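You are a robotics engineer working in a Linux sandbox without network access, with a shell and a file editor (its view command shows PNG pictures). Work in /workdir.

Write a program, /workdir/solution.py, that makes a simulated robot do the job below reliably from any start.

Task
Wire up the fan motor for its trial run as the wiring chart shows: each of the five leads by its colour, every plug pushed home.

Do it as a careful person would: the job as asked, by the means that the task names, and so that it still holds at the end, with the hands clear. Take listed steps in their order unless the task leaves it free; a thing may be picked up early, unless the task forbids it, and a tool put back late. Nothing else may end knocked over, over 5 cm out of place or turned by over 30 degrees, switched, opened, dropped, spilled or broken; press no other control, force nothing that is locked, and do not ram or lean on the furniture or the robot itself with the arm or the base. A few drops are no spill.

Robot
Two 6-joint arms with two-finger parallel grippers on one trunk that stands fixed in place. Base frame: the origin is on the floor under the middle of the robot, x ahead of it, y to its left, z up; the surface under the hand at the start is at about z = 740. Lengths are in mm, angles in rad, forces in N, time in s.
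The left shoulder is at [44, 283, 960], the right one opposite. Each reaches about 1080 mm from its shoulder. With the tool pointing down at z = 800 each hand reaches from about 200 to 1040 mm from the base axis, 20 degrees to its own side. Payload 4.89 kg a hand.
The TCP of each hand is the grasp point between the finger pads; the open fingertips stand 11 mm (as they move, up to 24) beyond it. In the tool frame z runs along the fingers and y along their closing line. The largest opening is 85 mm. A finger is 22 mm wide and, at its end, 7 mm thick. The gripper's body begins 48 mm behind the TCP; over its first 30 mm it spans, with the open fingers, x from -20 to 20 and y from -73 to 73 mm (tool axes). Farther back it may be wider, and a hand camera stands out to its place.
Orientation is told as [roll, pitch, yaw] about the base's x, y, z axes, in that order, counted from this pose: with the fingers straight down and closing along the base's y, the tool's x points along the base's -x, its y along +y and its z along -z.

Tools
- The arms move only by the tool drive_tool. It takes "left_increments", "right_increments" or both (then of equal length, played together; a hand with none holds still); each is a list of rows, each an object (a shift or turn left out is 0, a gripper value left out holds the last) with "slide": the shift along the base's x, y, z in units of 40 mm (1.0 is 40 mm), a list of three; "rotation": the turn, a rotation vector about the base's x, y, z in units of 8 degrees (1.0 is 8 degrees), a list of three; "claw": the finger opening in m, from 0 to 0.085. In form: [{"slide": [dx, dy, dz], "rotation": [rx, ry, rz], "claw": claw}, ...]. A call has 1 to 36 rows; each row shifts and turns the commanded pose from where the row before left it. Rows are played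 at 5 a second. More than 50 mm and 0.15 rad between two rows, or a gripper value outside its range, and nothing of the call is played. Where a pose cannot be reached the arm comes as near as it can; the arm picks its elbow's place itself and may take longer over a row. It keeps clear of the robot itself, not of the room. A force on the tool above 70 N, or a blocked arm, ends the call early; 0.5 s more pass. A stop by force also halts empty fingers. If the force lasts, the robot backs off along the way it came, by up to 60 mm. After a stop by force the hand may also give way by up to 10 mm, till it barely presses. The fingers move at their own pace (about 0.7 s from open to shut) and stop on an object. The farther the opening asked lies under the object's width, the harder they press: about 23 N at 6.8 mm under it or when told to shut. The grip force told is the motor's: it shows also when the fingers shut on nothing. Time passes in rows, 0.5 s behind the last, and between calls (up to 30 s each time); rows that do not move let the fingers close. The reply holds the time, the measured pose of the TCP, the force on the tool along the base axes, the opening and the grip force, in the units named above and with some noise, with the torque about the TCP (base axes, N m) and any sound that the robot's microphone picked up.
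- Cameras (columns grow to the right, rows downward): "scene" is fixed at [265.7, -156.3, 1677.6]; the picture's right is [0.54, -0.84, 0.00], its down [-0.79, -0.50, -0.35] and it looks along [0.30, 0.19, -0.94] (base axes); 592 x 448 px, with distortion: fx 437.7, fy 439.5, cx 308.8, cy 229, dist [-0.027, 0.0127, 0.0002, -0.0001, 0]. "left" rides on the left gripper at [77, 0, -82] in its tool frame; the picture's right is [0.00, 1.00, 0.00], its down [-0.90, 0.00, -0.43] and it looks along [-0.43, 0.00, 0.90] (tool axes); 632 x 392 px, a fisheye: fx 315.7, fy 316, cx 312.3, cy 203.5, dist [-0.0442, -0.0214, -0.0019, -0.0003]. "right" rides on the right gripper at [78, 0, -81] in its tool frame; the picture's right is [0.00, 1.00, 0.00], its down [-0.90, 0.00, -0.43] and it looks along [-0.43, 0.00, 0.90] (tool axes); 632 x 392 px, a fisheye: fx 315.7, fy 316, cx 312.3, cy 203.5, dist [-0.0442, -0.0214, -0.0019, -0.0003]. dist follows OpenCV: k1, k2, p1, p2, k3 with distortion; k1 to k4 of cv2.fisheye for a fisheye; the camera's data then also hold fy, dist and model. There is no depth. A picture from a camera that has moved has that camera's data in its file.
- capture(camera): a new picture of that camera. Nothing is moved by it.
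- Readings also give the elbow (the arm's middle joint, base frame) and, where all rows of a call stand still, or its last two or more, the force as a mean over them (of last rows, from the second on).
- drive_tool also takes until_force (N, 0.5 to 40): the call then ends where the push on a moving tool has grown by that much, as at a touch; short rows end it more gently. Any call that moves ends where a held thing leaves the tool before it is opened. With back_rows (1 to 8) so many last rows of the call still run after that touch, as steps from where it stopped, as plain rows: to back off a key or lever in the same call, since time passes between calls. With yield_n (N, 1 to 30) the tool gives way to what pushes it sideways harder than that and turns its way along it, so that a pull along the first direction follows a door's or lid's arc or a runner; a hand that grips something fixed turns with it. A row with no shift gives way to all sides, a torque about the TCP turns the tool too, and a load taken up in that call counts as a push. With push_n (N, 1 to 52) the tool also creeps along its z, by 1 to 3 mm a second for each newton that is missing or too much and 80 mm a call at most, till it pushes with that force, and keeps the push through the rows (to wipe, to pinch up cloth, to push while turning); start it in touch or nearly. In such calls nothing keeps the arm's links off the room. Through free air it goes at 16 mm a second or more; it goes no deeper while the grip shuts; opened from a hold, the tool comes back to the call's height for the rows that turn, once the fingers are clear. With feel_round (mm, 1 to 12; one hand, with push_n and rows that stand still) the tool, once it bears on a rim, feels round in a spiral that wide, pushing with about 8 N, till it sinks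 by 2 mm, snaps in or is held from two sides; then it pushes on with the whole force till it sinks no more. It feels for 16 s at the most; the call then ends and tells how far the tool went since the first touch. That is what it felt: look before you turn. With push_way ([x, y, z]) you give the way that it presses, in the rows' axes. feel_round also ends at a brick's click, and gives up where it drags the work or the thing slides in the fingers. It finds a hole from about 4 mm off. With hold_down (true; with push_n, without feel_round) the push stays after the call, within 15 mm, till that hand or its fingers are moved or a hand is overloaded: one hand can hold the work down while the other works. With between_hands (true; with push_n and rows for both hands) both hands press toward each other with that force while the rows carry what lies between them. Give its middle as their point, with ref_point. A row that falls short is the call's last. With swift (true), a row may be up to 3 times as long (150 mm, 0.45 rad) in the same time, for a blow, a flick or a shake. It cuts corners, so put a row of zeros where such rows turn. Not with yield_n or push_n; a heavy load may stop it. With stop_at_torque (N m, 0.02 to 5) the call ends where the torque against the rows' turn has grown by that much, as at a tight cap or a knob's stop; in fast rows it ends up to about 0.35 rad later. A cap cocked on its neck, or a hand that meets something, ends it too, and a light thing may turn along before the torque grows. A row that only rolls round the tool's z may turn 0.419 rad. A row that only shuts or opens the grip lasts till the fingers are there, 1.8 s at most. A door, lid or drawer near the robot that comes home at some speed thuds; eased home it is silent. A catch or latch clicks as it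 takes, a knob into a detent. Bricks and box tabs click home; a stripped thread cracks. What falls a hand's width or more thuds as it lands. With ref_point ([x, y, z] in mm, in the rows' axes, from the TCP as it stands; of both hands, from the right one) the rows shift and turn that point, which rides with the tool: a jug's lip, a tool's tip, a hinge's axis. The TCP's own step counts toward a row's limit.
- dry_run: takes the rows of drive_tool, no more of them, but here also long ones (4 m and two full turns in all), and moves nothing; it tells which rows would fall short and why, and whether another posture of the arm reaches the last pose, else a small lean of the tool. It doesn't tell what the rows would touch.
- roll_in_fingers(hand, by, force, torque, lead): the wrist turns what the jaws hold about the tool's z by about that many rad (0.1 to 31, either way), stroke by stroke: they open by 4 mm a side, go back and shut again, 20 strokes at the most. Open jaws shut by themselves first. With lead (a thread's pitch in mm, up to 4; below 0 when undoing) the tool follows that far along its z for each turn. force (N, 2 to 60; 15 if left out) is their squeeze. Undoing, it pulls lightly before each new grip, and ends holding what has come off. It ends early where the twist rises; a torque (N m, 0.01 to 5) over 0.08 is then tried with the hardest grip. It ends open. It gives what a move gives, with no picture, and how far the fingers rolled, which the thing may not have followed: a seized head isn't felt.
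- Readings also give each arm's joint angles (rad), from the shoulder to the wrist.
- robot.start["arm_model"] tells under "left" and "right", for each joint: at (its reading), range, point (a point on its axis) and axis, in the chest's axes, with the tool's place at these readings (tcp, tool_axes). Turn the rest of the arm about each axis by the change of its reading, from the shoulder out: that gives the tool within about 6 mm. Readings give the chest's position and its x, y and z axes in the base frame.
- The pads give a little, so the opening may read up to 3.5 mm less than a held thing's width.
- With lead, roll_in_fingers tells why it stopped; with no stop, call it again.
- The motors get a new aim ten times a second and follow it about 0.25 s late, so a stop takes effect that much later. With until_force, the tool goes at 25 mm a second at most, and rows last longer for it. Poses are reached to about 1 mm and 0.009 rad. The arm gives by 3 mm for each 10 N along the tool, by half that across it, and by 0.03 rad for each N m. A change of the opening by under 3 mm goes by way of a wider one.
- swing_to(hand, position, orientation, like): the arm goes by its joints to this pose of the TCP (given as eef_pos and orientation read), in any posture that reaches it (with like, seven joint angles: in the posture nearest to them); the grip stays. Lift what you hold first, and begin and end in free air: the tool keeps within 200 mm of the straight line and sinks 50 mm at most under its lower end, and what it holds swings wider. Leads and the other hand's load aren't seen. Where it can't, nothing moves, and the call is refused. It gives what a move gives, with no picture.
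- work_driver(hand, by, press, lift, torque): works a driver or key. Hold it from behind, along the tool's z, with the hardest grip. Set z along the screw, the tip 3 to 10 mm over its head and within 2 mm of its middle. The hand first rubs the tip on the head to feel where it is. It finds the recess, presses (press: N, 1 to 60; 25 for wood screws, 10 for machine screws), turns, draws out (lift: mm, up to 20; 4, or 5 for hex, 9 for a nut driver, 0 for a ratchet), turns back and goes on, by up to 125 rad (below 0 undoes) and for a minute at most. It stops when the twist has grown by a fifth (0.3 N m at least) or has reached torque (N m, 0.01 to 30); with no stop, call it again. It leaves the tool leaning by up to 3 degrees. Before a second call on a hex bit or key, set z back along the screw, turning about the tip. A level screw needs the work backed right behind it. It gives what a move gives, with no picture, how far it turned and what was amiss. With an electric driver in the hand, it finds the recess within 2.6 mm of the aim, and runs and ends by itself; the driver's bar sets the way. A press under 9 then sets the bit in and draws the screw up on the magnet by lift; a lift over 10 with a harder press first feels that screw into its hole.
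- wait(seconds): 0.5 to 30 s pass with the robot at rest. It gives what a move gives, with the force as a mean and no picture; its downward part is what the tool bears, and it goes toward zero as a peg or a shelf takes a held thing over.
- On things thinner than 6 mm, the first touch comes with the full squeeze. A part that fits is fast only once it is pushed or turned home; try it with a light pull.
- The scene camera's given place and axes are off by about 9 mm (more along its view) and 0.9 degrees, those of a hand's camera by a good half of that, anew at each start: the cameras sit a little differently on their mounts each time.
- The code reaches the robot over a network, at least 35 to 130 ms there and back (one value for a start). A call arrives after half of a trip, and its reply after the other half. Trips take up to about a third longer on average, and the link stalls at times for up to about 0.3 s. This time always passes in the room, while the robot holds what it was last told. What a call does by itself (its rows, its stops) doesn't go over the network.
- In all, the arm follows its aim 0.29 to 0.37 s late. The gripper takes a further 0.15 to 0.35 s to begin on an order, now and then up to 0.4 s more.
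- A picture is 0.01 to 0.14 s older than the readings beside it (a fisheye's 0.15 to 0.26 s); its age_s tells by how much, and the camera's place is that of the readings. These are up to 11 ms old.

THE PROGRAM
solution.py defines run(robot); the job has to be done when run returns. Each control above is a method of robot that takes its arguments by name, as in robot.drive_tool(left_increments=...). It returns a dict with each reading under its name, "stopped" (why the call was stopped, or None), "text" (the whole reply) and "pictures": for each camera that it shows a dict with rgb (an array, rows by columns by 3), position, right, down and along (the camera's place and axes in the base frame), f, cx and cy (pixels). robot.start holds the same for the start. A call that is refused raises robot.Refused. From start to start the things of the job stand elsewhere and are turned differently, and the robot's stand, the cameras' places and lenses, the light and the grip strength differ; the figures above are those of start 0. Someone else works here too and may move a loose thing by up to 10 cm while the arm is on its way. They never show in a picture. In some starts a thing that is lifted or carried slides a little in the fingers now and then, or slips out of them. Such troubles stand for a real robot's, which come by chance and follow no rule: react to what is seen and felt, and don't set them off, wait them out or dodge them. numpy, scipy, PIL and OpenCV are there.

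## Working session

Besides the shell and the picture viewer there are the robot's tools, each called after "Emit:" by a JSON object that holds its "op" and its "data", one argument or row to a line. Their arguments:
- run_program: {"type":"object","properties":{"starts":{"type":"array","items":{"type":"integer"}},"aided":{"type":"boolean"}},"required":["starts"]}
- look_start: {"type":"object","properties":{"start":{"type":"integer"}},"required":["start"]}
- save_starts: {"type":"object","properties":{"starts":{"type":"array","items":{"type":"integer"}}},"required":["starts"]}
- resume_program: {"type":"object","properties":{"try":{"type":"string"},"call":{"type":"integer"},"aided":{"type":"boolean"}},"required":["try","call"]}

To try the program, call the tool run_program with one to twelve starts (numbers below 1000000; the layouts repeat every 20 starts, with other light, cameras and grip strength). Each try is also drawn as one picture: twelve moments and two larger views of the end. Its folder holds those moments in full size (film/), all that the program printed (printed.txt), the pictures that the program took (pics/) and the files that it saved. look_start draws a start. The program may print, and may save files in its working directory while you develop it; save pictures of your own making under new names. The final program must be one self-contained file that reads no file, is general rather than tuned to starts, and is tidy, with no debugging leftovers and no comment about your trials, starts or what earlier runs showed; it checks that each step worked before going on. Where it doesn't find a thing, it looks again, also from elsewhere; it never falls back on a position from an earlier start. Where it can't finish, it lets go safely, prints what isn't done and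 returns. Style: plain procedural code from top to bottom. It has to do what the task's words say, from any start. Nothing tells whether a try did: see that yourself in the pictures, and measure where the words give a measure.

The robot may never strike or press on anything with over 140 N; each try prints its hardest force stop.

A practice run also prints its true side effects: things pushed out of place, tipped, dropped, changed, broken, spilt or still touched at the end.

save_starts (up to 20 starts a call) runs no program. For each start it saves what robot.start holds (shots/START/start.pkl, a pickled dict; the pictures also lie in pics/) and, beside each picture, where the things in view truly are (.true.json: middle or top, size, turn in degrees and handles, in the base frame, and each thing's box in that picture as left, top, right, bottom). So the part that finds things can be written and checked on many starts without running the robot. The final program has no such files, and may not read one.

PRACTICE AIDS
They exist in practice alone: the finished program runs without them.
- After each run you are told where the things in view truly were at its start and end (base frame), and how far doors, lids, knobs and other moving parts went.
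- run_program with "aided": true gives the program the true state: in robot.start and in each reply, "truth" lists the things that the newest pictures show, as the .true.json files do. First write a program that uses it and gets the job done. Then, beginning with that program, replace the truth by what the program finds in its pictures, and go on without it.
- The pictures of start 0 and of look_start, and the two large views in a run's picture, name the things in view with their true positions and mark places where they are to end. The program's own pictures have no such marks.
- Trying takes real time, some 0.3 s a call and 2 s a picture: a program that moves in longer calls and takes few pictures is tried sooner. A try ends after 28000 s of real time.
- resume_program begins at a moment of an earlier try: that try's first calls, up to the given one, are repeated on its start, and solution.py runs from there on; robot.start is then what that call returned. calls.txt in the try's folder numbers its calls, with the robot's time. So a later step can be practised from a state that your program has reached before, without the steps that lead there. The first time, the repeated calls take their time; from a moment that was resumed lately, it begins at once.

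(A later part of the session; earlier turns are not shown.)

Emit:
{"op": "run_program", "data": {
  "starts": [6,7,8,9,10,11,12,13,15,16,17,18],
  "aided": true
}}

```text
start 6: the program ran to its end; ended at 1164 s after 702 calls; force stops 0; side effects: none; picture: runs/009_start6/film.png
truly, at the start (base frame, mm): red lead middle [493.0, 78.0, 744.0]; red plug middle [582.0, 146.0, 746.0], turned -66.0 degrees; red plug middle [602.0, 93.0, 747.0], turned -67.0 degrees; yellow lead middle [542.0, -108.0, 743.0]; yellow plug middle [645.0, -65.0, 746.0], turned -82.0 degrees; yellow plug middle [652.0, -121.0, 746.0], turned -82.0 degrees; black lead middle [467.0, 222.0, 743.0]; black plug middle [558.0, 285.0, 746.0], turned -70.0 degrees; black plug middle [577.0, 232.0, 746.0], turned -70.0 degrees; blue lead middle [510.0, -228.0, 743.0]; blue plug middle [618.0, -199.0, 746.0], turned -89.0 degrees; blue plug middle [618.0, -255.0, 746.0], turned -89.0 degrees; white lead middle [531.0, 18.0, 744.0]; white plug middle [641.0, 33.0, 746.0], turned -96.0 degrees; white plug middle [635.0, -20.0, 746.0], turned -98.0 degrees; short fan blade middle [620.0, 431.0, 748.0], turned 0.0 degrees
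truly, at the end (base frame, mm): red lead middle [679.0, 188.0, 768.0]; red plug middle [709.0, 146.0, 782.0], turned -89.0 degrees; red plug middle [709.0, 270.0, 782.0], turned -90.0 degrees; yellow lead middle [614.0, 122.0, 759.0]; yellow plug middle [709.0, 218.0, 782.0], turned -90.0 degrees; yellow plug middle [709.0, 22.0, 782.0], turned -90.0 degrees; black lead middle [633.0, 22.0, 759.0]; black plug middle [709.0, -30.0, 782.0], turned -90.0 degrees; black plug middle [709.0, 94.0, 782.0], turned -90.0 degrees; blue lead middle [619.0, -137.0, 761.0]; blue plug middle [709.0, -206.0, 782.0], turned -90.0 degrees; blue plug middle [709.0, -82.0, 782.0], turned -90.0 degrees; white lead middle [607.0, -200.0, 762.0]; white plug middle [709.0, -258.0, 782.0], turned 155.0 degrees; white plug middle [709.0, -134.0, 782.0], turned 90.0 degrees; wound stator middle [550.0, -445.0, 811.0], turned -90.0 degrees
Trouble: the white plug did not find capacitor B.
Trouble: the black plug did not find supply NEUT.
Trouble: the red plug did not find regulator IN.
Trouble: the red plug has shifted in the fingers.
Trouble: the red plug does not go home in supply LIVE.
Trouble: the red plug does not go home in supply LIVE.
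Trouble: the red plug does not go home in supply LIVE.
Trouble: the red plug does not go home in supply LIVE.
Not done: the red lead is not home in supply LIVE.
sim 1164.2 real 2188 calls 702

start 7: the program ran to its end; ended at 708 s after 423 calls; force stops 0; side effects: none; picture: runs/009_start7/film.png
truly, at the start (base frame, mm): red lead middle [507.0, 88.0, 743.0]; red plug middle [609.0, 131.0, 746.0], turned -82.0 degrees; red plug middle [617.0, 76.0, 746.0], turned -82.0 degrees; yellow lead middle [496.0, -129.0, 743.0]; yellow plug middle [602.0, -98.0, 746.0], turned -89.0 degrees; yellow plug middle [604.0, -154.0, 746.0], turned -89.0 degrees; black lead middle [530.0, 338.0, 743.0]; black plug middle [634.0, 300.0, 746.0], turned -125.0 degrees; black plug middle [602.0, 254.0, 746.0], turned -125.0 degrees; blue lead middle [550.0, -203.0, 743.0]; blue plug middle [665.0, -208.0, 746.0], turned -118.0 degrees; blue plug middle [639.0, -257.0, 746.0], turned -118.0 degrees; white lead middle [544.0, -26.0, 743.0]; white plug middle [649.0, 11.0, 746.0], turned -85.0 degrees; white plug middle [653.0, -45.0, 746.0], turned -85.0 degrees; wound stator middle [550.0, -445.0, 811.0], turned -90.0 degrees
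truly, at the end (base frame, mm): red lead middle [607.0, 212.0, 759.0]; red plug middle [709.0, 270.0, 782.0], turned -90.0 degrees; red plug middle [709.0, 146.0, 782.0], turned -90.0 degrees; yellow lead middle [612.0, 122.0, 763.0]; yellow plug middle [709.0, 218.0, 782.0], turned -90.0 degrees; yellow plug middle [709.0, 22.0, 782.0], turned -90.0 degrees; black lead middle [606.0, 33.0, 760.0]; black plug middle [709.0, 94.0, 782.0], turned -90.0 degrees; black plug middle [709.0, -30.0, 782.0], turned -90.0 degrees; blue lead middle [615.0, -148.0, 759.0]; blue plug middle [709.0, -206.0, 782.0], turned -90.0 degrees; blue plug middle [709.0, -82.0, 782.0], turned -90.0 degrees; white lead middle [607.0, -200.0, 760.0]; white plug middle [709.0, -134.0, 782.0], turned -90.0 degrees; white plug middle [709.0, -258.0, 782.0], turned -90.0 degrees; wound stator middle [550.0, -445.0, 811.0], turned -90.0 degrees
Trouble: the white plug was not gripped cleanly.
Trouble: the right hand did not get to its place.
All five leads are plugged home as the chart shows.
sim 708.3 real 1432 calls 423

start 8: the program ran to its end; ended at 652 s after 383 calls; force stops 0; side effects: none; picture: runs/009_start8/film.png
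truly, at the start (base frame, mm): red lead middle [491.0, 139.0, 743.0]; red plug middle [579.0, 212.0, 746.0], turned -62.0 degrees; red plug middle [594.0, 163.0, 747.0], turned -61.0 degrees; yellow lead middle [551.0, -65.0, 743.0]; yellow plug middle [662.0, -67.0, 746.0], turned -106.0 degrees; yellow plug middle [647.0, -120.0, 746.0], turned -106.0 degrees; black lead middle [551.0, 362.0, 743.0]; black plug middle [662.0, 354.0, 746.0], turned -109.0 degrees; black plug middle [643.0, 301.0, 746.0], turned -109.0 degrees; blue lead middle [467.0, -201.0, 743.0]; blue plug middle [571.0, -162.0, 746.0], turned -84.0 degrees; blue plug middle [577.0, -218.0, 746.0], turned -84.0 degrees; white lead middle [539.0, 88.0, 744.0]; white plug middle [647.0, 96.0, 746.0], turned -101.0 degrees; white plug middle [642.0, 43.0, 746.0], turned -99.0 degrees; short fan blade middle [620.0, 481.0, 748.0], turned 0.0 degrees
truly, at the end (base frame, mm): red lead middle [607.0, 263.0, 759.0]; red plug middle [709.0, 320.0, 782.0], turned -89.0 degrees; red plug middle [709.0, 196.0, 782.0], turned -90.0 degrees; yellow lead middle [614.0, 164.0, 763.0]; yellow plug middle [709.0, 72.0, 782.0], turned -90.0 degrees; yellow plug middle [709.0, 268.0, 782.0], turned -90.0 degrees; black lead middle [606.0, 84.0, 760.0]; black plug middle [709.0, 144.0, 782.0], turned -90.0 degrees; black plug middle [709.0, 20.0, 782.0], turned -90.0 degrees; blue lead middle [616.0, -92.0, 762.0]; blue plug middle [709.0, -156.0, 782.0], turned -90.0 degrees; blue plug middle [709.0, -32.0, 782.0], turned -90.0 degrees; white lead middle [606.0, -147.0, 760.0]; white plug middle [709.0, -84.0, 782.0], turned -90.0 degrees; white plug middle [709.0, -208.0, 782.0], turned -90.0 degrees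; wound stator middle [550.0, -395.0, 811.0], turned -90.0 degrees
All five leads are plugged home as the chart shows.
sim 651.6 real 1332 calls 383

start 9: the program ran to its end; ended at 724 s after 426 calls; force stops 0; side effects: none; picture: runs/009_start9/film.png
truly, at the start (base frame, mm): red lead middle [549.0, 146.0, 743.0]; red plug middle [659.0, 132.0, 746.0], turned -112.0 degrees; red plug middle [638.0, 80.0, 746.0], turned -112.0 degrees; yellow lead middle [509.0, -163.0, 743.0]; yellow plug middle [596.0, -94.0, 746.0], turned -67.0 degrees; yellow plug middle [618.0, -146.0, 746.0], turned -67.0 degrees; black lead middle [542.0, 286.0, 743.0]; black plug middle [653.0, 279.0, 746.0], turned -108.0 degrees; black plug middle [636.0, 226.0, 746.0], turned -108.0 degrees; blue lead middle [570.0, -339.0, 743.0]; blue plug middle [653.0, -266.0, 746.0], turned -63.0 degrees; blue plug middle [679.0, -316.0, 746.0], turned -63.0 degrees; white lead middle [522.0, 16.0, 743.0]; white plug middle [633.0, 26.0, 746.0], turned -100.0 degrees; white plug middle [623.0, -30.0, 746.0], turned -100.0 degrees; wiring chart middle [901.0, 101.0, 873.0], turned -89.0 degrees
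truly, at the end (base frame, mm): red lead middle [607.0, 212.0, 759.0]; red plug middle [709.0, 270.0, 782.0], turned -90.0 degrees; red plug middle [709.0, 146.0, 782.0], turned -90.0 degrees; yellow lead middle [613.0, 123.0, 763.0]; yellow plug middle [709.0, 218.0, 782.0], turned -90.0 degrees; yellow plug middle [709.0, 22.0, 782.0], turned -90.0 degrees; black lead middle [631.0, 22.0, 760.0]; black plug middle [709.0, -30.0, 782.0], turned -90.0 degrees; black plug middle [709.0, 94.0, 782.0], turned -90.0 degrees; blue lead middle [620.0, -137.0, 761.0]; blue plug middle [709.0, -206.0, 782.0], turned -90.0 degrees; blue plug middle [709.0, -82.0, 782.0], turned -90.0 degrees; white lead middle [606.0, -197.0, 760.0]; white plug middle [709.0, -134.0, 782.0], turned -90.0 degrees; white plug middle [709.0, -258.0, 782.0], turned -90.0 degrees; wound stator middle [550.0, -445.0, 811.0], turned -90.0 degrees
Trouble: the black plug did not find supply NEUT.
All five leads are plugged home as the chart shows.
sim 724.3 real 1482 calls 426

start 10: the program ran to its end; ended at 659 s after 390 calls; force stops 0; side effects: none; picture: runs/009_start10/film.png
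truly, at the start (base frame, mm): red lead middle [515.0, 109.0, 743.0]; red plug middle [625.0, 124.0, 746.0], turned -97.0 degrees; red plug middle [619.0, 69.0, 746.0], turned -97.0 degrees; yellow lead middle [540.0, -91.0, 743.0]; yellow plug middle [650.0, -73.0, 746.0], turned -96.0 degrees; yellow plug middle [644.0, -129.0, 746.0], turned -96.0 degrees; black lead middle [437.0, 242.0, 743.0]; black plug middle [546.0, 260.0, 746.0], turned -95.0 degrees; black plug middle [541.0, 204.0, 746.0], turned -95.0 degrees; blue lead middle [491.0, -274.0, 743.0]; blue plug middle [592.0, -227.0, 746.0], turned -80.0 degrees; blue plug middle [602.0, -282.0, 746.0], turned -80.0 degrees; white lead middle [514.0, 2.0, 743.0]; white plug middle [623.0, 26.0, 746.0], turned -93.0 degrees; white plug middle [620.0, -30.0, 746.0], turned -93.0 degrees; short fan blade middle [620.0, 431.0, 748.0], turned 0.0 degrees
truly, at the end (base frame, mm): red lead middle [607.0, 210.0, 759.0]; red plug middle [709.0, 270.0, 782.0], turned -90.0 degrees; red plug middle [709.0, 146.0, 782.0], turned -90.0 degrees; yellow lead middle [613.0, 124.0, 763.0]; yellow plug middle [709.0, 218.0, 782.0], turned -90.0 degrees; yellow plug middle [709.0, 22.0, 782.0], turned -90.0 degrees; black lead middle [606.0, 34.0, 760.0]; black plug middle [709.0, 94.0, 782.0], turned -90.0 degrees; black plug middle [709.0, -30.0, 782.0], turned -90.0 degrees; blue lead middle [607.0, -145.0, 759.0]; blue plug middle [709.0, -82.0, 782.0], turned -90.0 degrees; blue plug middle [709.0, -206.0, 782.0], turned -90.0 degrees; white lead middle [622.0, -180.0, 761.0]; white plug middle [709.0, -258.0, 782.0], turned -90.0 degrees; white plug middle [709.0, -134.0, 782.0], turned -90.0 degrees; wound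 stator middle [550.0, -445.0, 811.0], turned -90.0 degrees
All five leads are plugged home as the chart shows.
sim 658.5 real 1346 calls 390

start 11: the program ran to its end; ended at 657 s after 389 calls; force stops 0; side effects: none; picture: runs/009_start11/film.png
truly, at the start (base frame, mm): red lead middle [507.0, 160.0, 744.0]; red plug middle [614.0, 190.0, 747.0], turned -88.0 degrees; red plug middle [616.0, 131.0, 746.0], turned -92.0 degrees; yellow lead middle [596.0, -39.0, 743.0]; yellow plug middle [702.0, -7.0, 746.0], turned -89.0 degrees; yellow plug middle [704.0, -63.0, 746.0], turned -88.0 degrees; black lead middle [535.0, 233.0, 743.0]; black plug middle [605.0, 320.0, 746.0], turned -53.0 degrees; black plug middle [638.0, 275.0, 746.0], turned -53.0 degrees; blue lead middle [599.0, -194.0, 743.0]; blue plug middle [710.0, -194.0, 746.0], turned -104.0 degrees; blue plug middle [696.0, -248.0, 746.0], turned -104.0 degrees; white lead middle [592.0, 87.0, 743.0]; white plug middle [703.0, 117.0, 746.0], turned -98.0 degrees; white plug middle [695.0, 62.0, 746.0], turned -98.0 degrees; wound stator middle [600.0, -395.0, 811.0], turned -90.0 degrees
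truly, at the end (base frame, mm): red lead middle [662.0, 236.0, 764.0]; red plug middle [759.0, 196.0, 782.0], turned -90.0 degrees; red plug middle [759.0, 320.0, 782.0], turned -90.0 degrees; yellow lead middle [662.0, 173.0, 766.0]; yellow plug middle [759.0, 268.0, 782.0], turned -90.0 degrees; yellow plug middle [759.0, 72.0, 782.0], turned -90.0 degrees; black lead middle [656.0, 83.0, 760.0]; black plug middle [759.0, 144.0, 782.0], turned -90.0 degrees; black plug middle [759.0, 20.0, 782.0], turned -90.0 degrees; blue lead middle [669.0, -88.0, 765.0]; blue plug middle [759.0, -156.0, 782.0], turned -90.0 degrees; blue plug middle [759.0, -32.0, 782.0], turned -90.0 degrees; white lead middle [657.0, -158.0, 761.0]; white plug middle [759.0, -84.0, 782.0], turned -90.0 degrees; white plug middle [759.0, -208.0, 782.0], turned -90.0 degrees; wound stator middle [600.0, -395.0, 811.0], turned -90.0 degrees
All five leads are plugged home as the chart shows.
sim 657.4 real 1317 calls 389

start 12: the program ran to its end; ended at 621 s after 376 calls; force stops 0; side effects: none; picture: runs/009_start12/film.png
truly, at the start (base frame, mm): red lead middle [526.0, 153.0, 743.0]; red plug middle [634.0, 126.0, 747.0], turned -115.0 degrees; red plug middle [606.0, 78.0, 746.0], turned -118.0 degrees; yellow lead middle [565.0, -178.0, 743.0]; yellow plug middle [672.0, -147.0, 746.0], turned -89.0 degrees; yellow plug middle [673.0, -203.0, 746.0], turned -89.0 degrees; black lead middle [562.0, 186.0, 744.0]; black plug middle [638.0, 263.0, 746.0], turned -62.0 degrees; black plug middle [671.0, 217.0, 746.0], turned -60.0 degrees; blue lead middle [521.0, -289.0, 743.0]; blue plug middle [622.0, -243.0, 746.0], turned -80.0 degrees; blue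 plug middle [631.0, -299.0, 746.0], turned -80.0 degrees; white lead middle [505.0, -97.0, 743.0]; white plug middle [594.0, -31.0, 746.0], turned -68.0 degrees; white plug middle [615.0, -83.0, 746.0], turned -68.0 degrees; short fan blade middle [620.0, 381.0, 748.0], turned 0.0 degrees
truly, at the end (base frame, mm): red lead middle [631.0, 142.0, 760.0]; red plug middle [709.0, 96.0, 782.0], turned -90.0 degrees; red plug middle [709.0, 220.0, 782.0], turned -90.0 degrees; yellow lead middle [614.0, 73.0, 760.0]; yellow plug middle [709.0, 168.0, 782.0], turned -90.0 degrees; yellow plug middle [709.0, -28.0, 782.0], turned -90.0 degrees; black lead middle [607.0, -19.0, 760.0]; black plug middle [709.0, 44.0, 782.0], turned -90.0 degrees; black plug middle [709.0, -80.0, 782.0], turned -90.0 degrees; blue lead middle [614.0, -194.0, 762.0]; blue plug middle [709.0, -256.0, 782.0], turned -90.0 degrees; blue plug middle [709.0, -132.0, 782.0], turned -90.0 degrees; white lead middle [606.0, -247.0, 760.0]; white plug middle [709.0, -184.0, 782.0], turned -90.0 degrees; white plug middle [709.0, -308.0, 782.0], turned -90.0 degrees; wound stator middle [550.0, -495.0, 811.0], turned -90.0 degrees
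All five leads are plugged home as the chart shows.
sim 621.2 real 1267 calls 376

start 13: the program ran to its end; ended at 645 s after 376 calls; force stops 0; side effects: none; picture: runs/009_start13/film.png
truly, at the start (base frame, mm): red lead middle [462.0, 70.0, 744.0]; red plug middle [548.0, 139.0, 746.0], turned -64.0 degrees; red plug middle [571.0, 88.0, 747.0], turned -69.0 degrees; yellow lead middle [481.0, -73.0, 743.0]; yellow plug middle [590.0, -54.0, 746.0], turned -95.0 degrees; yellow plug middle [585.0, -110.0, 746.0], turned -95.0 degrees; black lead middle [566.0, 308.0, 743.0]; black plug middle [677.0, 311.0, 746.0], turned -103.0 degrees; black plug middle [664.0, 256.0, 746.0], turned -103.0 degrees; blue lead middle [513.0, -301.0, 743.0]; blue plug middle [590.0, -222.0, 746.0], turned -59.0 degrees; blue plug middle [619.0, -270.0, 746.0], turned -59.0 degrees; white lead middle [512.0, 18.0, 743.0]; white plug middle [618.0, 40.0, 746.0], turned -98.0 degrees; white plug middle [621.0, -19.0, 746.0], turned -93.0 degrees; wound stator middle [550.0, -445.0, 811.0], turned -90.0 degrees
truly, at the end (base frame, mm): red lead middle [612.0, 186.0, 763.0]; red plug middle [709.0, 146.0, 782.0], turned -90.0 degrees; red plug middle [709.0, 270.0, 782.0], turned -90.0 degrees; yellow lead middle [612.0, 122.0, 766.0]; yellow plug middle [709.0, 218.0, 782.0], turned -90.0 degrees; yellow plug middle [709.0, 22.0, 782.0], turned -90.0 degrees; black lead middle [605.0, 33.0, 759.0]; black plug middle [708.0, 94.0, 782.0], turned -90.0 degrees; black plug middle [709.0, -30.0, 782.0], turned -90.0 degrees; blue lead middle [621.0, -136.0, 761.0]; blue plug middle [709.0, -206.0, 782.0], turned -90.0 degrees; blue plug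 middle [709.0, -82.0, 782.0], turned -90.0 degrees; white lead middle [606.0, -197.0, 760.0]; white plug middle [709.0, -134.0, 782.0], turned -90.0 degrees; white plug middle [709.0, -258.0, 782.0], turned -90.0 degrees; wound stator middle [550.0, -445.0, 811.0], turned -90.0 degrees
All five leads are plugged home as the chart shows.
sim 645.1 real 1355 calls 376

start 15: the program ran to its end; ended at 1475 s after 823 calls; force stops 0; side effects: none; picture: runs/009_start15/film.png
truly, at the start (base frame, mm): red lead middle [599.0, -27.0, 744.0]; red plug middle [672.0, 58.0, 746.0], turned -57.0 degrees; red plug middle [708.0, 2.0, 747.0], turned -60.0 degrees; yellow lead middle [603.0, -151.0, 743.0]; yellow plug middle [713.0, -167.0, 746.0], turned -113.0 degrees; yellow plug middle [691.0, -219.0, 746.0], turned -113.0 degrees; black lead middle [527.0, 149.0, 743.0]; black plug middle [626.0, 200.0, 746.0], turned -77.0 degrees; black plug middle [638.0, 145.0, 746.0], turned -77.0 degrees; blue lead middle [607.0, -261.0, 743.0]; blue plug middle [718.0, -271.0, 746.0], turned -110.0 degrees; blue plug middle [699.0, -324.0, 746.0], turned -110.0 degrees; white lead middle [598.0, -42.0, 744.0]; white plug middle [709.0, -48.0, 747.0], turned -108.0 degrees; white plug middle [691.0, -106.0, 746.0], turned -110.0 degrees; wound stator middle [600.0, -545.0, 811.0], turned -90.0 degrees
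truly, at the end (base frame, mm): red lead middle [622.0, 101.0, 756.0]; red plug middle [509.0, 52.0, 750.0], turned -31.0 degrees; red plug middle [759.0, 170.0, 782.0], turned 101.0 degrees; yellow lead middle [663.0, 20.0, 761.0]; yellow plug middle [759.0, 118.0, 782.0], turned -90.0 degrees; yellow plug middle [759.0, -78.0, 782.0], turned -90.0 degrees; black lead middle [656.0, -66.0, 760.0]; black plug middle [759.0, -6.0, 782.0], turned -90.0 degrees; black plug middle [759.0, -130.0, 782.0], turned -90.0 degrees; blue lead middle [694.0, -236.0, 771.0]; blue plug middle [759.0, -306.0, 782.0], turned -90.0 degrees; blue plug middle [759.0, -182.0, 782.0], turned 96.0 degrees; white lead middle [689.0, -286.0, 765.0]; white plug middle [759.0, -234.0, 782.0], turned 90.0 degrees; white plug middle [759.0, -358.0, 782.0], turned 90.0 degrees; wound stator middle [600.0, -545.0, 811.0], turned -90.0 degrees
Trouble: the blue plug did not find capacitor A.
Trouble: the blue plug did not find motor RUN.
Trouble: the red plug did not find regulator IN.
Trouble: the red plug did not find supply LIVE.
Trouble: the left hand did not get to its place.
Trouble: the left hand did not get to its place.
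Trouble: the red plug has shifted in the fingers.
Trouble: the red plug did not find supply LIVE.
Trouble: the red plug did not find supply LIVE.
Trouble: the red plug is not fast in supply LIVE.
Trouble: the red plug did not find supply LIVE.
Trouble: the red plug did not find supply LIVE.
Not done: the red lead is not home in supply LIVE.
sim 1474.5 real 2719 calls 823

start 16: the program ran to its end; ended at 878 s after 502 calls; force stops 0; side effects: none; picture: runs/009_start16/film.png
truly, at the start (base frame, mm): red lead middle [555.0, 111.0, 743.0]; red plug middle [643.0, 179.0, 746.0], turned -67.0 degrees; red plug middle [665.0, 128.0, 746.0], turned -67.0 degrees; yellow lead middle [532.0, -67.0, 743.0]; yellow plug middle [639.0, -97.0, 746.0], turned -120.0 degrees; yellow plug middle [611.0, -145.0, 746.0], turned -120.0 degrees; black lead middle [481.0, 232.0, 743.0]; black plug middle [570.0, 298.0, 746.0], turned -68.0 degrees; black plug middle [591.0, 247.0, 746.0], turned -68.0 degrees; blue lead middle [519.0, -304.0, 743.0]; blue plug middle [616.0, -251.0, 746.0], turned -76.0 degrees; blue plug middle [630.0, -305.0, 746.0], turned -76.0 degrees; white lead middle [517.0, 28.0, 744.0]; white plug middle [626.0, 50.0, 747.0], turned -91.0 degrees; white plug middle [623.0, -6.0, 746.0], turned -94.0 degrees; wound stator middle [550.0, -445.0, 811.0], turned -90.0 degrees
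truly, at the end (base frame, mm): red lead middle [606.0, 208.0, 758.0]; red plug middle [709.0, 270.0, 782.0], turned -90.0 degrees; red plug middle [709.0, 146.0, 782.0], turned -90.0 degrees; yellow lead middle [613.0, 123.0, 762.0]; yellow plug middle [709.0, 218.0, 782.0], turned -90.0 degrees; yellow plug middle [709.0, 22.0, 782.0], turned -90.0 degrees; black lead middle [615.0, 5.0, 767.0]; black plug middle [709.0, -30.0, 782.0], turned -90.0 degrees; black plug middle [709.0, 94.0, 782.0], turned -90.0 degrees; blue lead middle [626.0, -137.0, 759.0]; blue plug middle [709.0, -206.0, 782.0], turned -90.0 degrees; blue plug middle [709.0, -82.0, 782.0], turned -90.0 degrees; white lead middle [606.0, -197.0, 760.0]; white plug middle [709.0, -134.0, 782.0], turned -90.0 degrees; white plug middle [709.0, -258.0, 782.0], turned -90.0 degrees; wound stator middle [550.0, -445.0, 811.0], turned -90.0 degrees
Trouble: the blue plug did not find capacitor A.
Trouble: the black plug is not fast in supply NEUT.
Trouble: the red plug did not find supply LIVE.
All five leads are plugged home as the chart shows.
sim 878.1 real 1724 calls 502

start 17: the program ran to its end; ended at 1111 s after 679 calls; force stops 0; side effects: none; picture: runs/009_start17/film.png
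truly, at the start (base frame, mm): red lead middle [595.0, 88.0, 743.0]; red plug middle [705.0, 102.0, 746.0], turned -98.0 degrees; red plug middle [697.0, 47.0, 746.0], turned -98.0 degrees; yellow lead middle [569.0, -199.0, 743.0]; yellow plug middle [673.0, -161.0, 746.0], turned -84.0 degrees; yellow plug middle [678.0, -216.0, 746.0], turned -84.0 degrees; black lead middle [478.0, 208.0, 743.0]; black plug middle [589.0, 211.0, 746.0], turned -104.0 degrees; black plug middle [575.0, 156.0, 746.0], turned -104.0 degrees; blue lead middle [569.0, -299.0, 743.0]; blue plug middle [677.0, -276.0, 746.0], turned -92.0 degrees; blue plug middle [675.0, -332.0, 746.0], turned -92.0 degrees; white lead middle [594.0, -84.0, 743.0]; white plug middle [703.0, -61.0, 746.0], turned -93.0 degrees; white plug middle [700.0, -117.0, 746.0], turned -93.0 degrees; wound stator middle [600.0, -495.0, 811.0], turned -90.0 degrees
truly, at the end (base frame, mm): red lead middle [729.0, 138.0, 765.0]; red plug middle [759.0, 96.0, 782.0], turned -89.0 degrees; red plug middle [759.0, 220.0, 782.0], turned -90.0 degrees; yellow lead middle [664.0, 72.0, 760.0]; yellow plug middle [759.0, 168.0, 782.0], turned -90.0 degrees; yellow plug middle [759.0, -28.0, 782.0], turned -90.0 degrees; black lead middle [656.0, -16.0, 760.0]; black plug middle [759.0, 44.0, 782.0], turned -90.0 degrees; black plug middle [759.0, -80.0, 782.0], turned -90.0 degrees; blue lead middle [656.0, -193.0, 760.0]; blue plug middle [759.0, -132.0, 782.0], turned -90.0 degrees; blue plug middle [759.0, -256.0, 782.0], turned -90.0 degrees; white lead middle [656.0, -248.0, 760.0]; white plug middle [759.0, -184.0, 782.0], turned -90.0 degrees; wound stator middle [600.0, -495.0, 811.0], turned -90.0 degrees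; short fan blade middle [670.0, 381.0, 748.0], turned 0.0 degrees
Trouble: the red plug did not find regulator IN.
Trouble: the red plug has shifted in the fingers.
Trouble: the red plug does not go home in supply LIVE.
Trouble: the blue plug has shifted in the fingers.
Trouble: the blue plug is not where it was.
Trouble: the red plug does not go home in supply LIVE.
Trouble: the red plug does not go home in supply LIVE.
Trouble: the red plug does not go home in supply LIVE.
Not done: the red lead is not home in supply LIVE.
sim 1111.5 real 2072 calls 679

start 18: the program ran to its end; ended at 817 s after 473 calls; force stops 0; side effects: none; picture: runs/009_start18/film.png
truly, at the start (base frame, mm): red lead middle [513.0, 133.0, 744.0]; red plug middle [604.0, 198.0, 746.0], turned -69.0 degrees; red plug middle [622.0, 145.0, 747.0], turned -70.0 degrees; yellow lead middle [550.0, -45.0, 743.0]; yellow plug middle [656.0, -12.0, 746.0], turned -88.0 degrees; yellow plug middle [658.0, -68.0, 746.0], turned -88.0 degrees; black lead middle [546.0, 315.0, 743.0]; black plug middle [657.0, 324.0, 746.0], turned -100.0 degrees; black plug middle [647.0, 269.0, 746.0], turned -100.0 degrees; blue lead middle [570.0, -182.0, 743.0]; blue plug middle [680.0, -188.0, 746.0], turned -108.0 degrees; blue plug middle [663.0, -242.0, 746.0], turned -108.0 degrees; white lead middle [589.0, 86.0, 743.0]; white plug middle [700.0, 92.0, 746.0], turned -102.0 degrees; white plug middle [688.0, 37.0, 746.0], turned -102.0 degrees; short fan blade middle [670.0, 481.0, 748.0], turned 0.0 degrees
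truly, at the end (base frame, mm): red lead middle [657.0, 261.0, 759.0]; red plug middle [759.0, 320.0, 782.0], turned -90.0 degrees; red plug middle [759.0, 196.0, 782.0], turned -90.0 degrees; yellow lead middle [663.0, 173.0, 763.0]; yellow plug middle [759.0, 268.0, 782.0], turned -90.0 degrees; yellow plug middle [759.0, 72.0, 782.0], turned -90.0 degrees; black lead middle [656.0, 84.0, 759.0]; black plug middle [759.0, 144.0, 782.0], turned -90.0 degrees; black plug middle [759.0, 20.0, 782.0], turned -90.0 degrees; blue lead middle [692.0, -84.0, 773.0]; blue plug middle [759.0, -156.0, 782.0], turned -90.0 degrees; blue plug middle [759.0, -32.0, 782.0], turned 99.0 degrees; white lead middle [656.0, -147.0, 760.0]; white plug middle [759.0, -84.0, 782.0], turned -90.0 degrees; white plug middle [759.0, -208.0, 782.0], turned -90.0 degrees; wound stator middle [600.0, -395.0, 811.0], turned -90.0 degrees
Trouble: the blue plug did not find motor RUN.
Trouble: the red plug did not find supply LIVE.
All five leads are plugged home as the chart shows.
sim 817.1 real 1638 calls 473
```

```bash
cd /workdir && cat > sm <<'E'
#!/bin/bash
# sm RUN..: mishaps and odd holds
for r in "$@"; do echo "== $r"; awk '/> hang/{k="H"} /> swing/{k="S"} /T held/{t=$0; tilt=$NF; yaw=$(NF-1); getline; if (tilt>94||tilt<86||yaw!~/^-(8[7-9]|9[0-3])/) print k, t, $0} /MISHAP|> lay_anew|> move_plug|pop/{print}' /workdir/runs/$r/log.txt | sed 's/  */ /g' | cut -c1-130; done
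E
chmod +x sm; ./sm 009_start{6,7,9,15,16,17,18}
```

```text
== 009_start6
H T held [ 5.4 -0.1 -16.6] -90.0 96 = find_shoulder 0.25
 !! MISHAP the white plug did not find capacitor B #157
H T held [ 5.6 0.4 -17. ] -177.0 92 = find_shoulder 0.00
S T held [ 4.7 0.2 -17.9] 90.0 90 = find_shoulder -0.75
H T held [ 4.3 -0.3 -16.5] -90.0 95 = find_shoulder 1.00
 !! MISHAP the black plug did not find supply NEUT #252
H T held [ 4.7 0.3 -16.6] -90.0 82 = find_shoulder 1.50
 !! MISHAP the red plug did not find regulator IN #346
 !! MISHAP the red plug has shifted in the fingers #399
 !! MISHAP the red plug does not go home in supply LIVE #463
 !! MISHAP the red plug does not go home in supply LIVE #556
 !! MISHAP the red plug does not go home in supply LIVE #631
 !! MISHAP the red plug does not go home in supply LIVE #677
== 009_start7
 !! MISHAP the white plug was not gripped cleanly #322
 !! MISHAP the right hand did not get to its place #335
== 009_start9
 !! MISHAP the black plug did not find supply NEUT #215
== 009_start15
H T held [ 6.6 0.2 -16.1] -90.0 96 = find_shoulder 0.25
 !! MISHAP the blue plug did not find capacitor A #103
 !! MISHAP the blue plug did not find motor RUN #166
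S T held [ 4.1 0.4 -18. ] 129.0 91 = find_shoulder -1.75
H T held [ 7. 0.4 -16.8] 90.0 93 = find_shoulder 1.00
S T held [ 4. -0.2 -16.7] 90.0 96 = find_shoulder -1.75
 !! MISHAP the red plug did not find regulator IN #345
H T held [ 4.6 0.4 -16.6] -90.0 96 = find_shoulder -1.50
 !! MISHAP the red plug did not find supply LIVE #378
 !! MISHAP the left hand did not get to its place #399
 !! MISHAP the left hand did not get to its place #423
H T held [ 5.7 0.5 -17.9] -173.0 91 = find_shoulder -1.25
S T held [ 1.7 -0.2 -27.6] 57.0 129 = find_shoulder -12.50
 !! MISHAP the red plug has shifted in the fingers #474
S T held [ 3.6 0.2 -14. ] 88.0 101 = find_shoulder -1.50
 !! MISHAP the red plug did not find supply LIVE #505
S T held [ 3.9 -0.3 -14.2] 89.0 101 = find_shoulder -1.25
 !! MISHAP the red plug did not find supply LIVE #541
 > lay_anew red 0 #559 t=1022.6
 . #568 l12 p=[-48.4 264.8 59. ] yaw=-0.00 F=[0.5, -0.3, 0.5] w=12.8 ['heard: pop']
H T held [ 6.7 0.2 -16.5] 46.0 89 = find_shoulder 0.50
S T held [ 5.7 -0.4 -14.8] 89.0 99 = find_shoulder -0.75
 !! MISHAP the red plug is not fast in supply LIVE #606
S T held [ 4.6 -0.2 -14.1] 90.0 100 = find_shoulder -1.25
 !! MISHAP the red plug did not find supply LIVE #640
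S T held [ 4.3 0.1 -14.7] 90.0 101 = find_shoulder -1.50
 !! MISHAP the red plug did not find supply LIVE #673
== 009_start16
 !! MISHAP the blue plug did not find capacitor A #79
H T held [ 5.6 0.3 -16.3] -90.0 96 = find_shoulder 1.75
 !! MISHAP the black plug is not fast in supply NEUT #235
S T held [ 6.7 -0.3 -16.3] -90.0 95 = find_shoulder 1.75
 !! MISHAP the red plug did not find supply LIVE #375
== 009_start17
H T held [ 5.3 0.1 -18.5] -90.0 95 = find_shoulder 0.00
 !! MISHAP the red plug did not find regulator IN #149
 !! MISHAP the red plug has shifted in the fingers #205
 !! MISHAP the red plug does not go home in supply LIVE #282
H T held [ 7. 0.2 -25.6] -90.0 128 = find_shoulder -4.00
 !! MISHAP the blue plug has shifted in the fingers #361
 !! MISHAP the blue plug is not where it was #413
 !! MISHAP the red plug does not go home in supply LIVE #554
 !! MISHAP the red plug does not go home in supply LIVE #597
 !! MISHAP the red plug does not go home in supply LIVE #670
== 009_start18
 !! MISHAP the blue plug did not find motor RUN #127
S T held [ 5.6 -0.4 -18.5] 87.0 90 = find_shoulder 1.00
 !! MISHAP the red plug did not find supply LIVE #335
```

```bash
cd /workdir && for x in 6:157 6:252 6:346 9:215 15:103 15:166 15:345 16:79 16:235 16:375 17:149 18:127 18:335; do s=${x%:*}; n=${x#*:}; echo "-- $x"; ./lg 009_start$s $((n-9)) $n 400 | grep -E "T held|until_force.: 13|feel|MISHAP|press_home|\] w=1[23]" | tail -4 | sed "s/stopped in row/STOP/; s/ (.* hand): the force.*//; s/{'until_force'://" | cut -c1-120; done
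```

```text
-- 6:157
 . #155 r1 p=[ -45.6 -263.6 60.5] yaw=0.00 F=[-1.0, -0.3, 1.3] w=12.5 ['head pan, tilt: [0.035, 0.881]']
 T held [ 6.2 0. -16.7] -90.0 94
 . #157 r9 p=[ -35.3 -264.6 60.8] yaw=0.00 F=[-2.3, -0.5, -1.7] w=12.5  13} STOP 8
 !! MISHAP the white plug did not find capacitor B #157
-- 6:252
 . #250 l1 p=[-44.5 87.7 60.3] yaw=-0.00 F=[-0.3, 0.2, -0.2] w=12.9 ['head pan, tilt: [0.035, 0.881]']
 T held [ 4.3 -0.3 -16.5] -90.0 95
 . #252 l8 p=[-33.4 87.6 60.1] yaw=0.00 F=[-1.8, 0.3, 0.2] w=12.9  13} STOP 8
 !! MISHAP the black plug did not find supply NEUT #252
-- 6:346
 . #344 l1 p=[-44.8 264.1 60.4] yaw=-0.00 F=[1.5, 0.1, -0.4] w=12.8 ['head pan, tilt: [0.035, 0.881]']
 T held [ 4.7 0.3 -16.6] -90.0 82
 . #346 l8 p=[-32.4 263.6 62.3] yaw=-0.00 F=[-1.2, 0.2, -0.1] w=12.8  13} STOP 8
 !! MISHAP the red plug did not find regulator IN #346
-- 9:215
 . #213 l1 p=[-44.9 88.6 61.7] yaw=-0.00 F=[1.3, 0.5, 0.1] w=12.7 ['head pan, tilt: [-0.134, 0.791]']
 T held [ 5.3 0. -18.9] -90.0 90
 . #215 l8 p=[-33.5 88.4 61.3] yaw=-0.00 F=[-2.1, 0.6, 1.7] w=12.7  13} STOP 7
 !! MISHAP the black plug did not find supply NEUT #215
-- 15:103
 . #100 r2 p=[ -45.3 -212.3 60.8] yaw=0.01 F=[0.1, -0.9, -0.2] w=12.9 
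 T held [ 6.6 0.2 -16.1] -90.0 96
 . #103 r9 p=[ -34.6 -212.1 59.3] yaw=0.00 F=[-4.4, -0.1, -1.3] w=12.9  13} STOP 7
 !! MISHAP the blue plug did not find capacitor A #103
-- 15:166
 . #163 r2 p=[-44.1 -87.6 61.1] yaw=-0.00 F=[-0.3, 0.2, 0.2] w=12.6 
 T held [ 4.5 -0.4 -18.5] -90.0 89
 . #166 r9 p=[-31.5 -87.8 61.1] yaw=-0.00 F=[-1.0, 0.4, 2.7] w=12.6  13} STOP 8
 !! MISHAP the blue plug did not find motor RUN #166
-- 15:345
 . #342 l4 p=[-44.7 263.6 61.3] yaw=0.00 F=[-0.6, -0.9, -0.9] w=12.8 
 T held [ 6. 0.4 -17.9] -90.0 87
 . #345 l9 p=[-32.3 263.5 60.8] yaw=0.01 F=[-1.3, 1.3, 2.2] w=12.8  13} STOP 8
 !! MISHAP the red plug did not find regulator IN #345
-- 16:79
 . #76 r2 p=[ -44.5 -212.3 61.4] yaw=0.00 F=[-0.7, -0.5, 0.2] w=12.8 
 T held [ 4.8 -0.1 -17. ] -90.0 93
 . #79 r9 p=[ -34.4 -212.3 60.8] yaw=0.00 F=[-2.0, 1.2, -1.7] w=12.8  13} STOP 7
 !! MISHAP the blue plug did not find capacitor A #79
-- 16:235
 . #233 l6 p=[-20.3 88.5 57. ] yaw=-0.00 F=[-24.2, 3.5, 1.6] w=12.8 
 . #234 l3 p=[-20.4 88.6 56.7] yaw=-0.00 F=[-1.0, 2.3, -2.8] w=12.8 
 . #235 l2 p=[-20.4 88.5 56.7] yaw=0.00 F=[1.8, 4.8, -3.6] w=12.8 
 !! MISHAP the black plug is not fast in supply NEUT #235
-- 16:375
 . #372 l4 p=[-44.8 139.9 60.4] yaw=0.00 F=[-0.4, -1.3, -0.1] w=12.7 
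 T held [ 6.7 -0.3 -16.3] -90.0 95
 . #375 l8 p=[-35.7 139.8 59.6] yaw=0.00 F=[-1.6, 0.0, -0.3] w=12.7  13} STOP 7
 !! MISHAP the red plug did not find supply LIVE #375
-- 17:149
 . #146 l4 p=[-45.4 264.4 61.4] yaw=0.00 F=[0.2, -0.6, -0.5] w=12.7 
 T held [ 5.3 0.1 -18.5] -90.0 95
 . #149 l9 p=[-34. 263.9 61.5] yaw=0.00 F=[-1.2, 1.0, -1.3] w=12.7  13} STOP 8
 !! MISHAP the red plug did not find regulator IN #149
-- 18:127
 . #124 r2 p=[-45. -88.1 62.1] yaw=0.00 F=[0.2, -0.6, 0.4] w=13.4 
 T held [ 5.2 -0.5 -19.5] -90.0 90
 . #127 r9 p=[-34.4 -90.2 61.5] yaw=-0.00 F=[-3.7, -1.3, -0.2] w=12.5  13} STOP 7
 !! MISHAP the blue plug did not find motor RUN #127
-- 18:335
 . #332 l2 p=[-44.9 139.5 60.1] yaw=0.00 F=[0.3, 0.5, 0.0] w=12.8 
 T held [ 7.2 -0.1 -16.6] -90.0 94
 . #335 l8 p=[-36.1 141.2 60.7] yaw=0.00 F=[-1.5, -0.6, -0.7] w=12.8  13} STOP 7
 !! MISHAP the red plug did not find supply LIVE #335
```

```bash
cd /workdir && cat > ins.py <<'E'
import sys,re,json,numpy as np
# per insertion: true tip error against the hole, grip height, outcome
for run in sys.argv[1:]:
    L=open(f'runs/{run}/log.txt').read().split('\n')
    o=np.array([float(x) for x in re.search(r'origin \[([^\]]*)\]',L[-2])[1].split()]); true=np.array([720+50*round((o[0]-720)/50),6+50*round((o[1]-6)/50),740])
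    print('==',run,'origin err',(o-true).round(1)); out=[]
    Y=264.0 - np.cumsum([0, 52, 72, 52, 72, 52, 52, 52, 72, 52])
    P=lambda l:np.array([float(x) for x in re.search(r'p=\[([^\]]*)\]',l)[1].split()])
    for i,l in enumerate(L):
        if '> hang_and' in l or '> swing' in l: k=l.split()[1][0].upper(); gz=P(L[i-1])[2] if 'p=' in L[i-1] else 0
        if '> insert' in l: s=int(l.split()[2])
        if 'T held' in l:
            d=np.array([float(x) for x in re.search(r'\[([^\]]*)\]',l)[1].split()]); yaw,tilt=map(float,l.split()[-2:])
            nx=[x for x in L[i:i+4] if "force': 13" in x]
            if not nx: continue
            p=P(nx[0])+o-true; a=np.radians(tilt-90)
            out.append(f"{k}{s} g{gz:.1f} dz{d[2]:.1f} t{tilt:.0f} e({p[1]+d[1]-Y[s]:+.1f},{p[2]+d[2]+29*np.sin(a)-42:+.1f}){' BLOCK' if 'stopped' in nx[0] else ''}")
    for j in range(0,len(out),4): print('  '+' | '.join(out[j:j+4]))
E
python3 ins.py 009_start{6,9,10,15,16,18} 007_start{2,3}
```

```text
== 009_start6 origin err [ 0.2  0.7 -0.8]
  H8 g25.1 dz-16.6 t96 e(+0.5,+2.3) | S6 g25.1 dz-17.4 t89 e(+0.0,-0.0) | H9 g25.2 dz-16.7 t94 e(+0.1,+3.3) BLOCK | H9 g25.4 dz-17.0 t92 e(+0.7,+0.7)
  S7 g25.1 dz-17.9 t90 e(+0.6,-0.5) | H3 g25.2 dz-16.5 t95 e(+0.0,+3.3) BLOCK | H3 g24.9 dz-17.8 t90 e(+0.3,+0.0) | S5 g24.9 dz-17.4 t88 e(+0.0,-0.4)
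  H0 g25.1 dz-16.6 t82 e(+0.6,-1.1) BLOCK | H0 g25.5 dz-18.4 t90 e(-0.1,-0.4) | S2 g25.0 dz-17.3 t90 e(+0.5,+0.5) | H1 g26.0 dz-17.7 t89 e(+0.1,-0.4)
  S4 g25.0 dz-17.6 t90 e(+0.4,+0.5)
== 009_start9 origin err [ 0.6 -0.6 -0.8]
  H8 g25.3 dz-18.4 t90 e(+0.3,-0.3) | S6 g25.1 dz-18.1 t90 e(-0.5,-0.7) | H9 g25.1 dz-18.2 t90 e(+0.3,-0.4) | S7 g26.2 dz-18.4 t91 e(-0.7,+0.4)
  H3 g26.1 dz-18.9 t90 e(-0.2,-0.4) BLOCK | H3 g26.0 dz-18.8 t90 e(+0.0,+0.2) | S5 g24.9 dz-17.4 t87 e(-0.4,-0.5) | H0 g26.5 dz-18.6 t89 e(+0.2,+0.1)
  S2 g27.1 dz-19.5 t89 e(+0.4,-0.0) | H1 g26.1 dz-18.2 t90 e(+0.4,+0.6) | S4 g26.8 dz-19.2 t90 e(+0.2,+0.0)
== 009_start10 origin err [ 0.4 -0.1  0. ]
  H8 g27.0 dz-20.8 t92 e(+0.0,+0.1) | S6 g26.3 dz-20.1 t90 e(+0.3,-0.3) | H9 g24.3 dz-17.6 t90 e(+0.3,+0.2) | S7 g25.1 dz-18.5 t90 e(-0.8,+0.1)
  H3 g24.7 dz-17.8 t90 e(+0.1,+0.6) | S5 g25.6 dz-19.2 t90 e(-0.4,-0.2) | H0 g24.9 dz-17.4 t87 e(+0.4,+0.1) | S2 g25.3 dz-18.1 t90 e(+0.3,+0.2)
  H1 g24.6 dz-17.2 t89 e(-0.2,+0.5) | S4 g24.8 dz-18.1 t90 e(+0.7,+0.3)
== 009_start15 origin err [-0.6  0.1 -0.6]
  H8 g24.9 dz-16.1 t96 e(+0.2,+3.6) BLOCK | H8 g25.0 dz-17.5 t90 e(+0.2,+0.1) | S6 g26.0 dz-18.5 t89 e(-0.1,-0.5) BLOCK | S6 g25.2 dz-18.0 t91 e(+1.1,+0.2)
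  H9 g25.6 dz-16.8 t93 e(+0.7,+1.4) | S7 g25.0 dz-16.7 t96 e(+0.0,+1.0) | H3 g24.9 dz-17.9 t90 e(-0.1,-0.3) | S5 g25.4 dz-17.5 t91 e(+0.7,+0.2)
  H0 g25.6 dz-17.9 t87 e(+0.0,-1.2) BLOCK | H2 g25.0 dz-16.6 t96 e(+0.9,+3.0) BLOCK | H0 g24.9 dz-17.9 t91 e(+0.8,-0.5) | S2 g24.9 dz-14.0 t101 e(-0.5,+9.2) BLOCK
  S2 g24.9 dz-14.2 t101 e(+0.5,+8.4) BLOCK | H0 g59.0 dz-16.5 t89 e(+0.4,+0.1) | S2 g24.8 dz-14.8 t99 e(-0.4,+7.3) BLOCK | S2 g24.9 dz-14.1 t100 e(-0.2,+9.4) BLOCK
  S2 g25.3 dz-14.7 t101 e(+0.2,+9.1) BLOCK | H4 g24.9 dz-17.8 t90 e(+1.1,+0.1) | S1 g25.0 dz-17.3 t87 e(+0.5,+0.1)
== 009_start16 origin err [ 0.4 -0.6 -0.3]
  H8 g25.5 dz-17.0 t93 e(-1.0,+3.0) BLOCK | H8 g24.7 dz-17.6 t90 e(-0.1,+0.0) | S6 g25.5 dz-18.7 t87 e(+0.3,-0.9) | H9 g24.8 dz-17.8 t90 e(+0.3,-0.4)
  S7 g26.3 dz-19.6 t90 e(+0.1,-0.3) | H3 g24.7 dz-16.3 t96 e(+0.2,+0.6) | H3 g25.5 dz-18.0 t90 e(+0.0,-0.1) | S5 g25.6 dz-18.7 t89 e(-0.3,-0.0)
  H0 g25.9 dz-19.2 t92 e(+0.2,+0.0) | S2 g25.1 dz-16.3 t95 e(-1.1,+3.5) BLOCK | S2 g26.9 dz-20.2 t92 e(-0.1,+0.4) | H1 g24.7 dz-17.2 t88 e(+0.2,-0.1)
  S4 g25.2 dz-18.4 t92 e(-0.3,-0.2)
== 009_start18 origin err [ 0.8 -0.3 -0.6]
  H8 g25.6 dz-18.1 t91 e(+0.3,+0.4) | S6 g26.5 dz-19.5 t90 e(-3.0,-0.6) BLOCK | S6 g26.0 dz-18.5 t90 e(-0.4,+0.4) | H9 g24.9 dz-16.6 t94 e(+0.1,+0.7)
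  S7 g26.6 dz-19.6 t94 e(+0.1,+0.6) | H3 g27.6 dz-20.1 t94 e(+0.1,+0.8) | S5 g25.2 dz-17.0 t94 e(+0.1,+0.6) | H0 g25.5 dz-17.2 t86 e(-0.3,-0.4)
  S2 g24.8 dz-16.6 t94 e(+0.8,+3.5) BLOCK | S2 g24.9 dz-17.6 t90 e(-1.9,-0.8) BLOCK | H1 g25.3 dz-17.7 t89 e(-0.4,-0.1) | S4 g25.9 dz-19.0 t90 e(-0.5,-0.3)
== 007_start2 origin err [0.  0.7 0.9]
  H8 g24.5 dz-19.3 t90 e(+0.0,-0.4) | S6 g25.8 dz-19.7 t90 e(-0.1,+0.5) | H9 g26.5 dz-20.9 t90 e(+0.3,-0.2) | S7 g25.3 dz-19.8 t90 e(-0.6,-0.1)
  H3 g24.9 dz-19.4 t90 e(-0.1,+0.3) | S5 g24.1 dz-18.3 t91 e(+0.3,+0.6) | H0 g25.6 dz-18.9 t88 e(-0.2,+0.2) | S2 g25.5 dz-19.9 t90 e(-0.2,+0.2)
  H1 g24.2 dz-17.4 t88 e(+0.8,-0.0) | S4 g24.4 dz-18.5 t90 e(+0.1,+0.4)
== 007_start3 origin err [ 0.3 -0.1 -0.3]
  H8 g24.8 dz-17.3 t90 e(+0.4,+0.5) | S6 g24.8 dz-18.0 t90 e(-0.1,-0.2) | H9 g26.4 dz-20.1 t90 e(+0.9,-0.1) | S7 g24.7 dz-17.9 t90 e(+0.4,+0.2)
  H3 g25.3 dz-18.6 t91 e(-0.2,-0.2) | S5 g24.6 dz-17.4 t90 e(+0.9,+0.5) | H0 g24.6 dz-16.9 t88 e(-0.4,+0.1) | S2 g26.5 dz-19.6 t90 e(+0.3,+0.2)
  H1 g24.5 dz-17.4 t89 e(+0.7,-0.4) | S4 g26.9 dz-19.5 t90 e(-0.0,+0.6)
```

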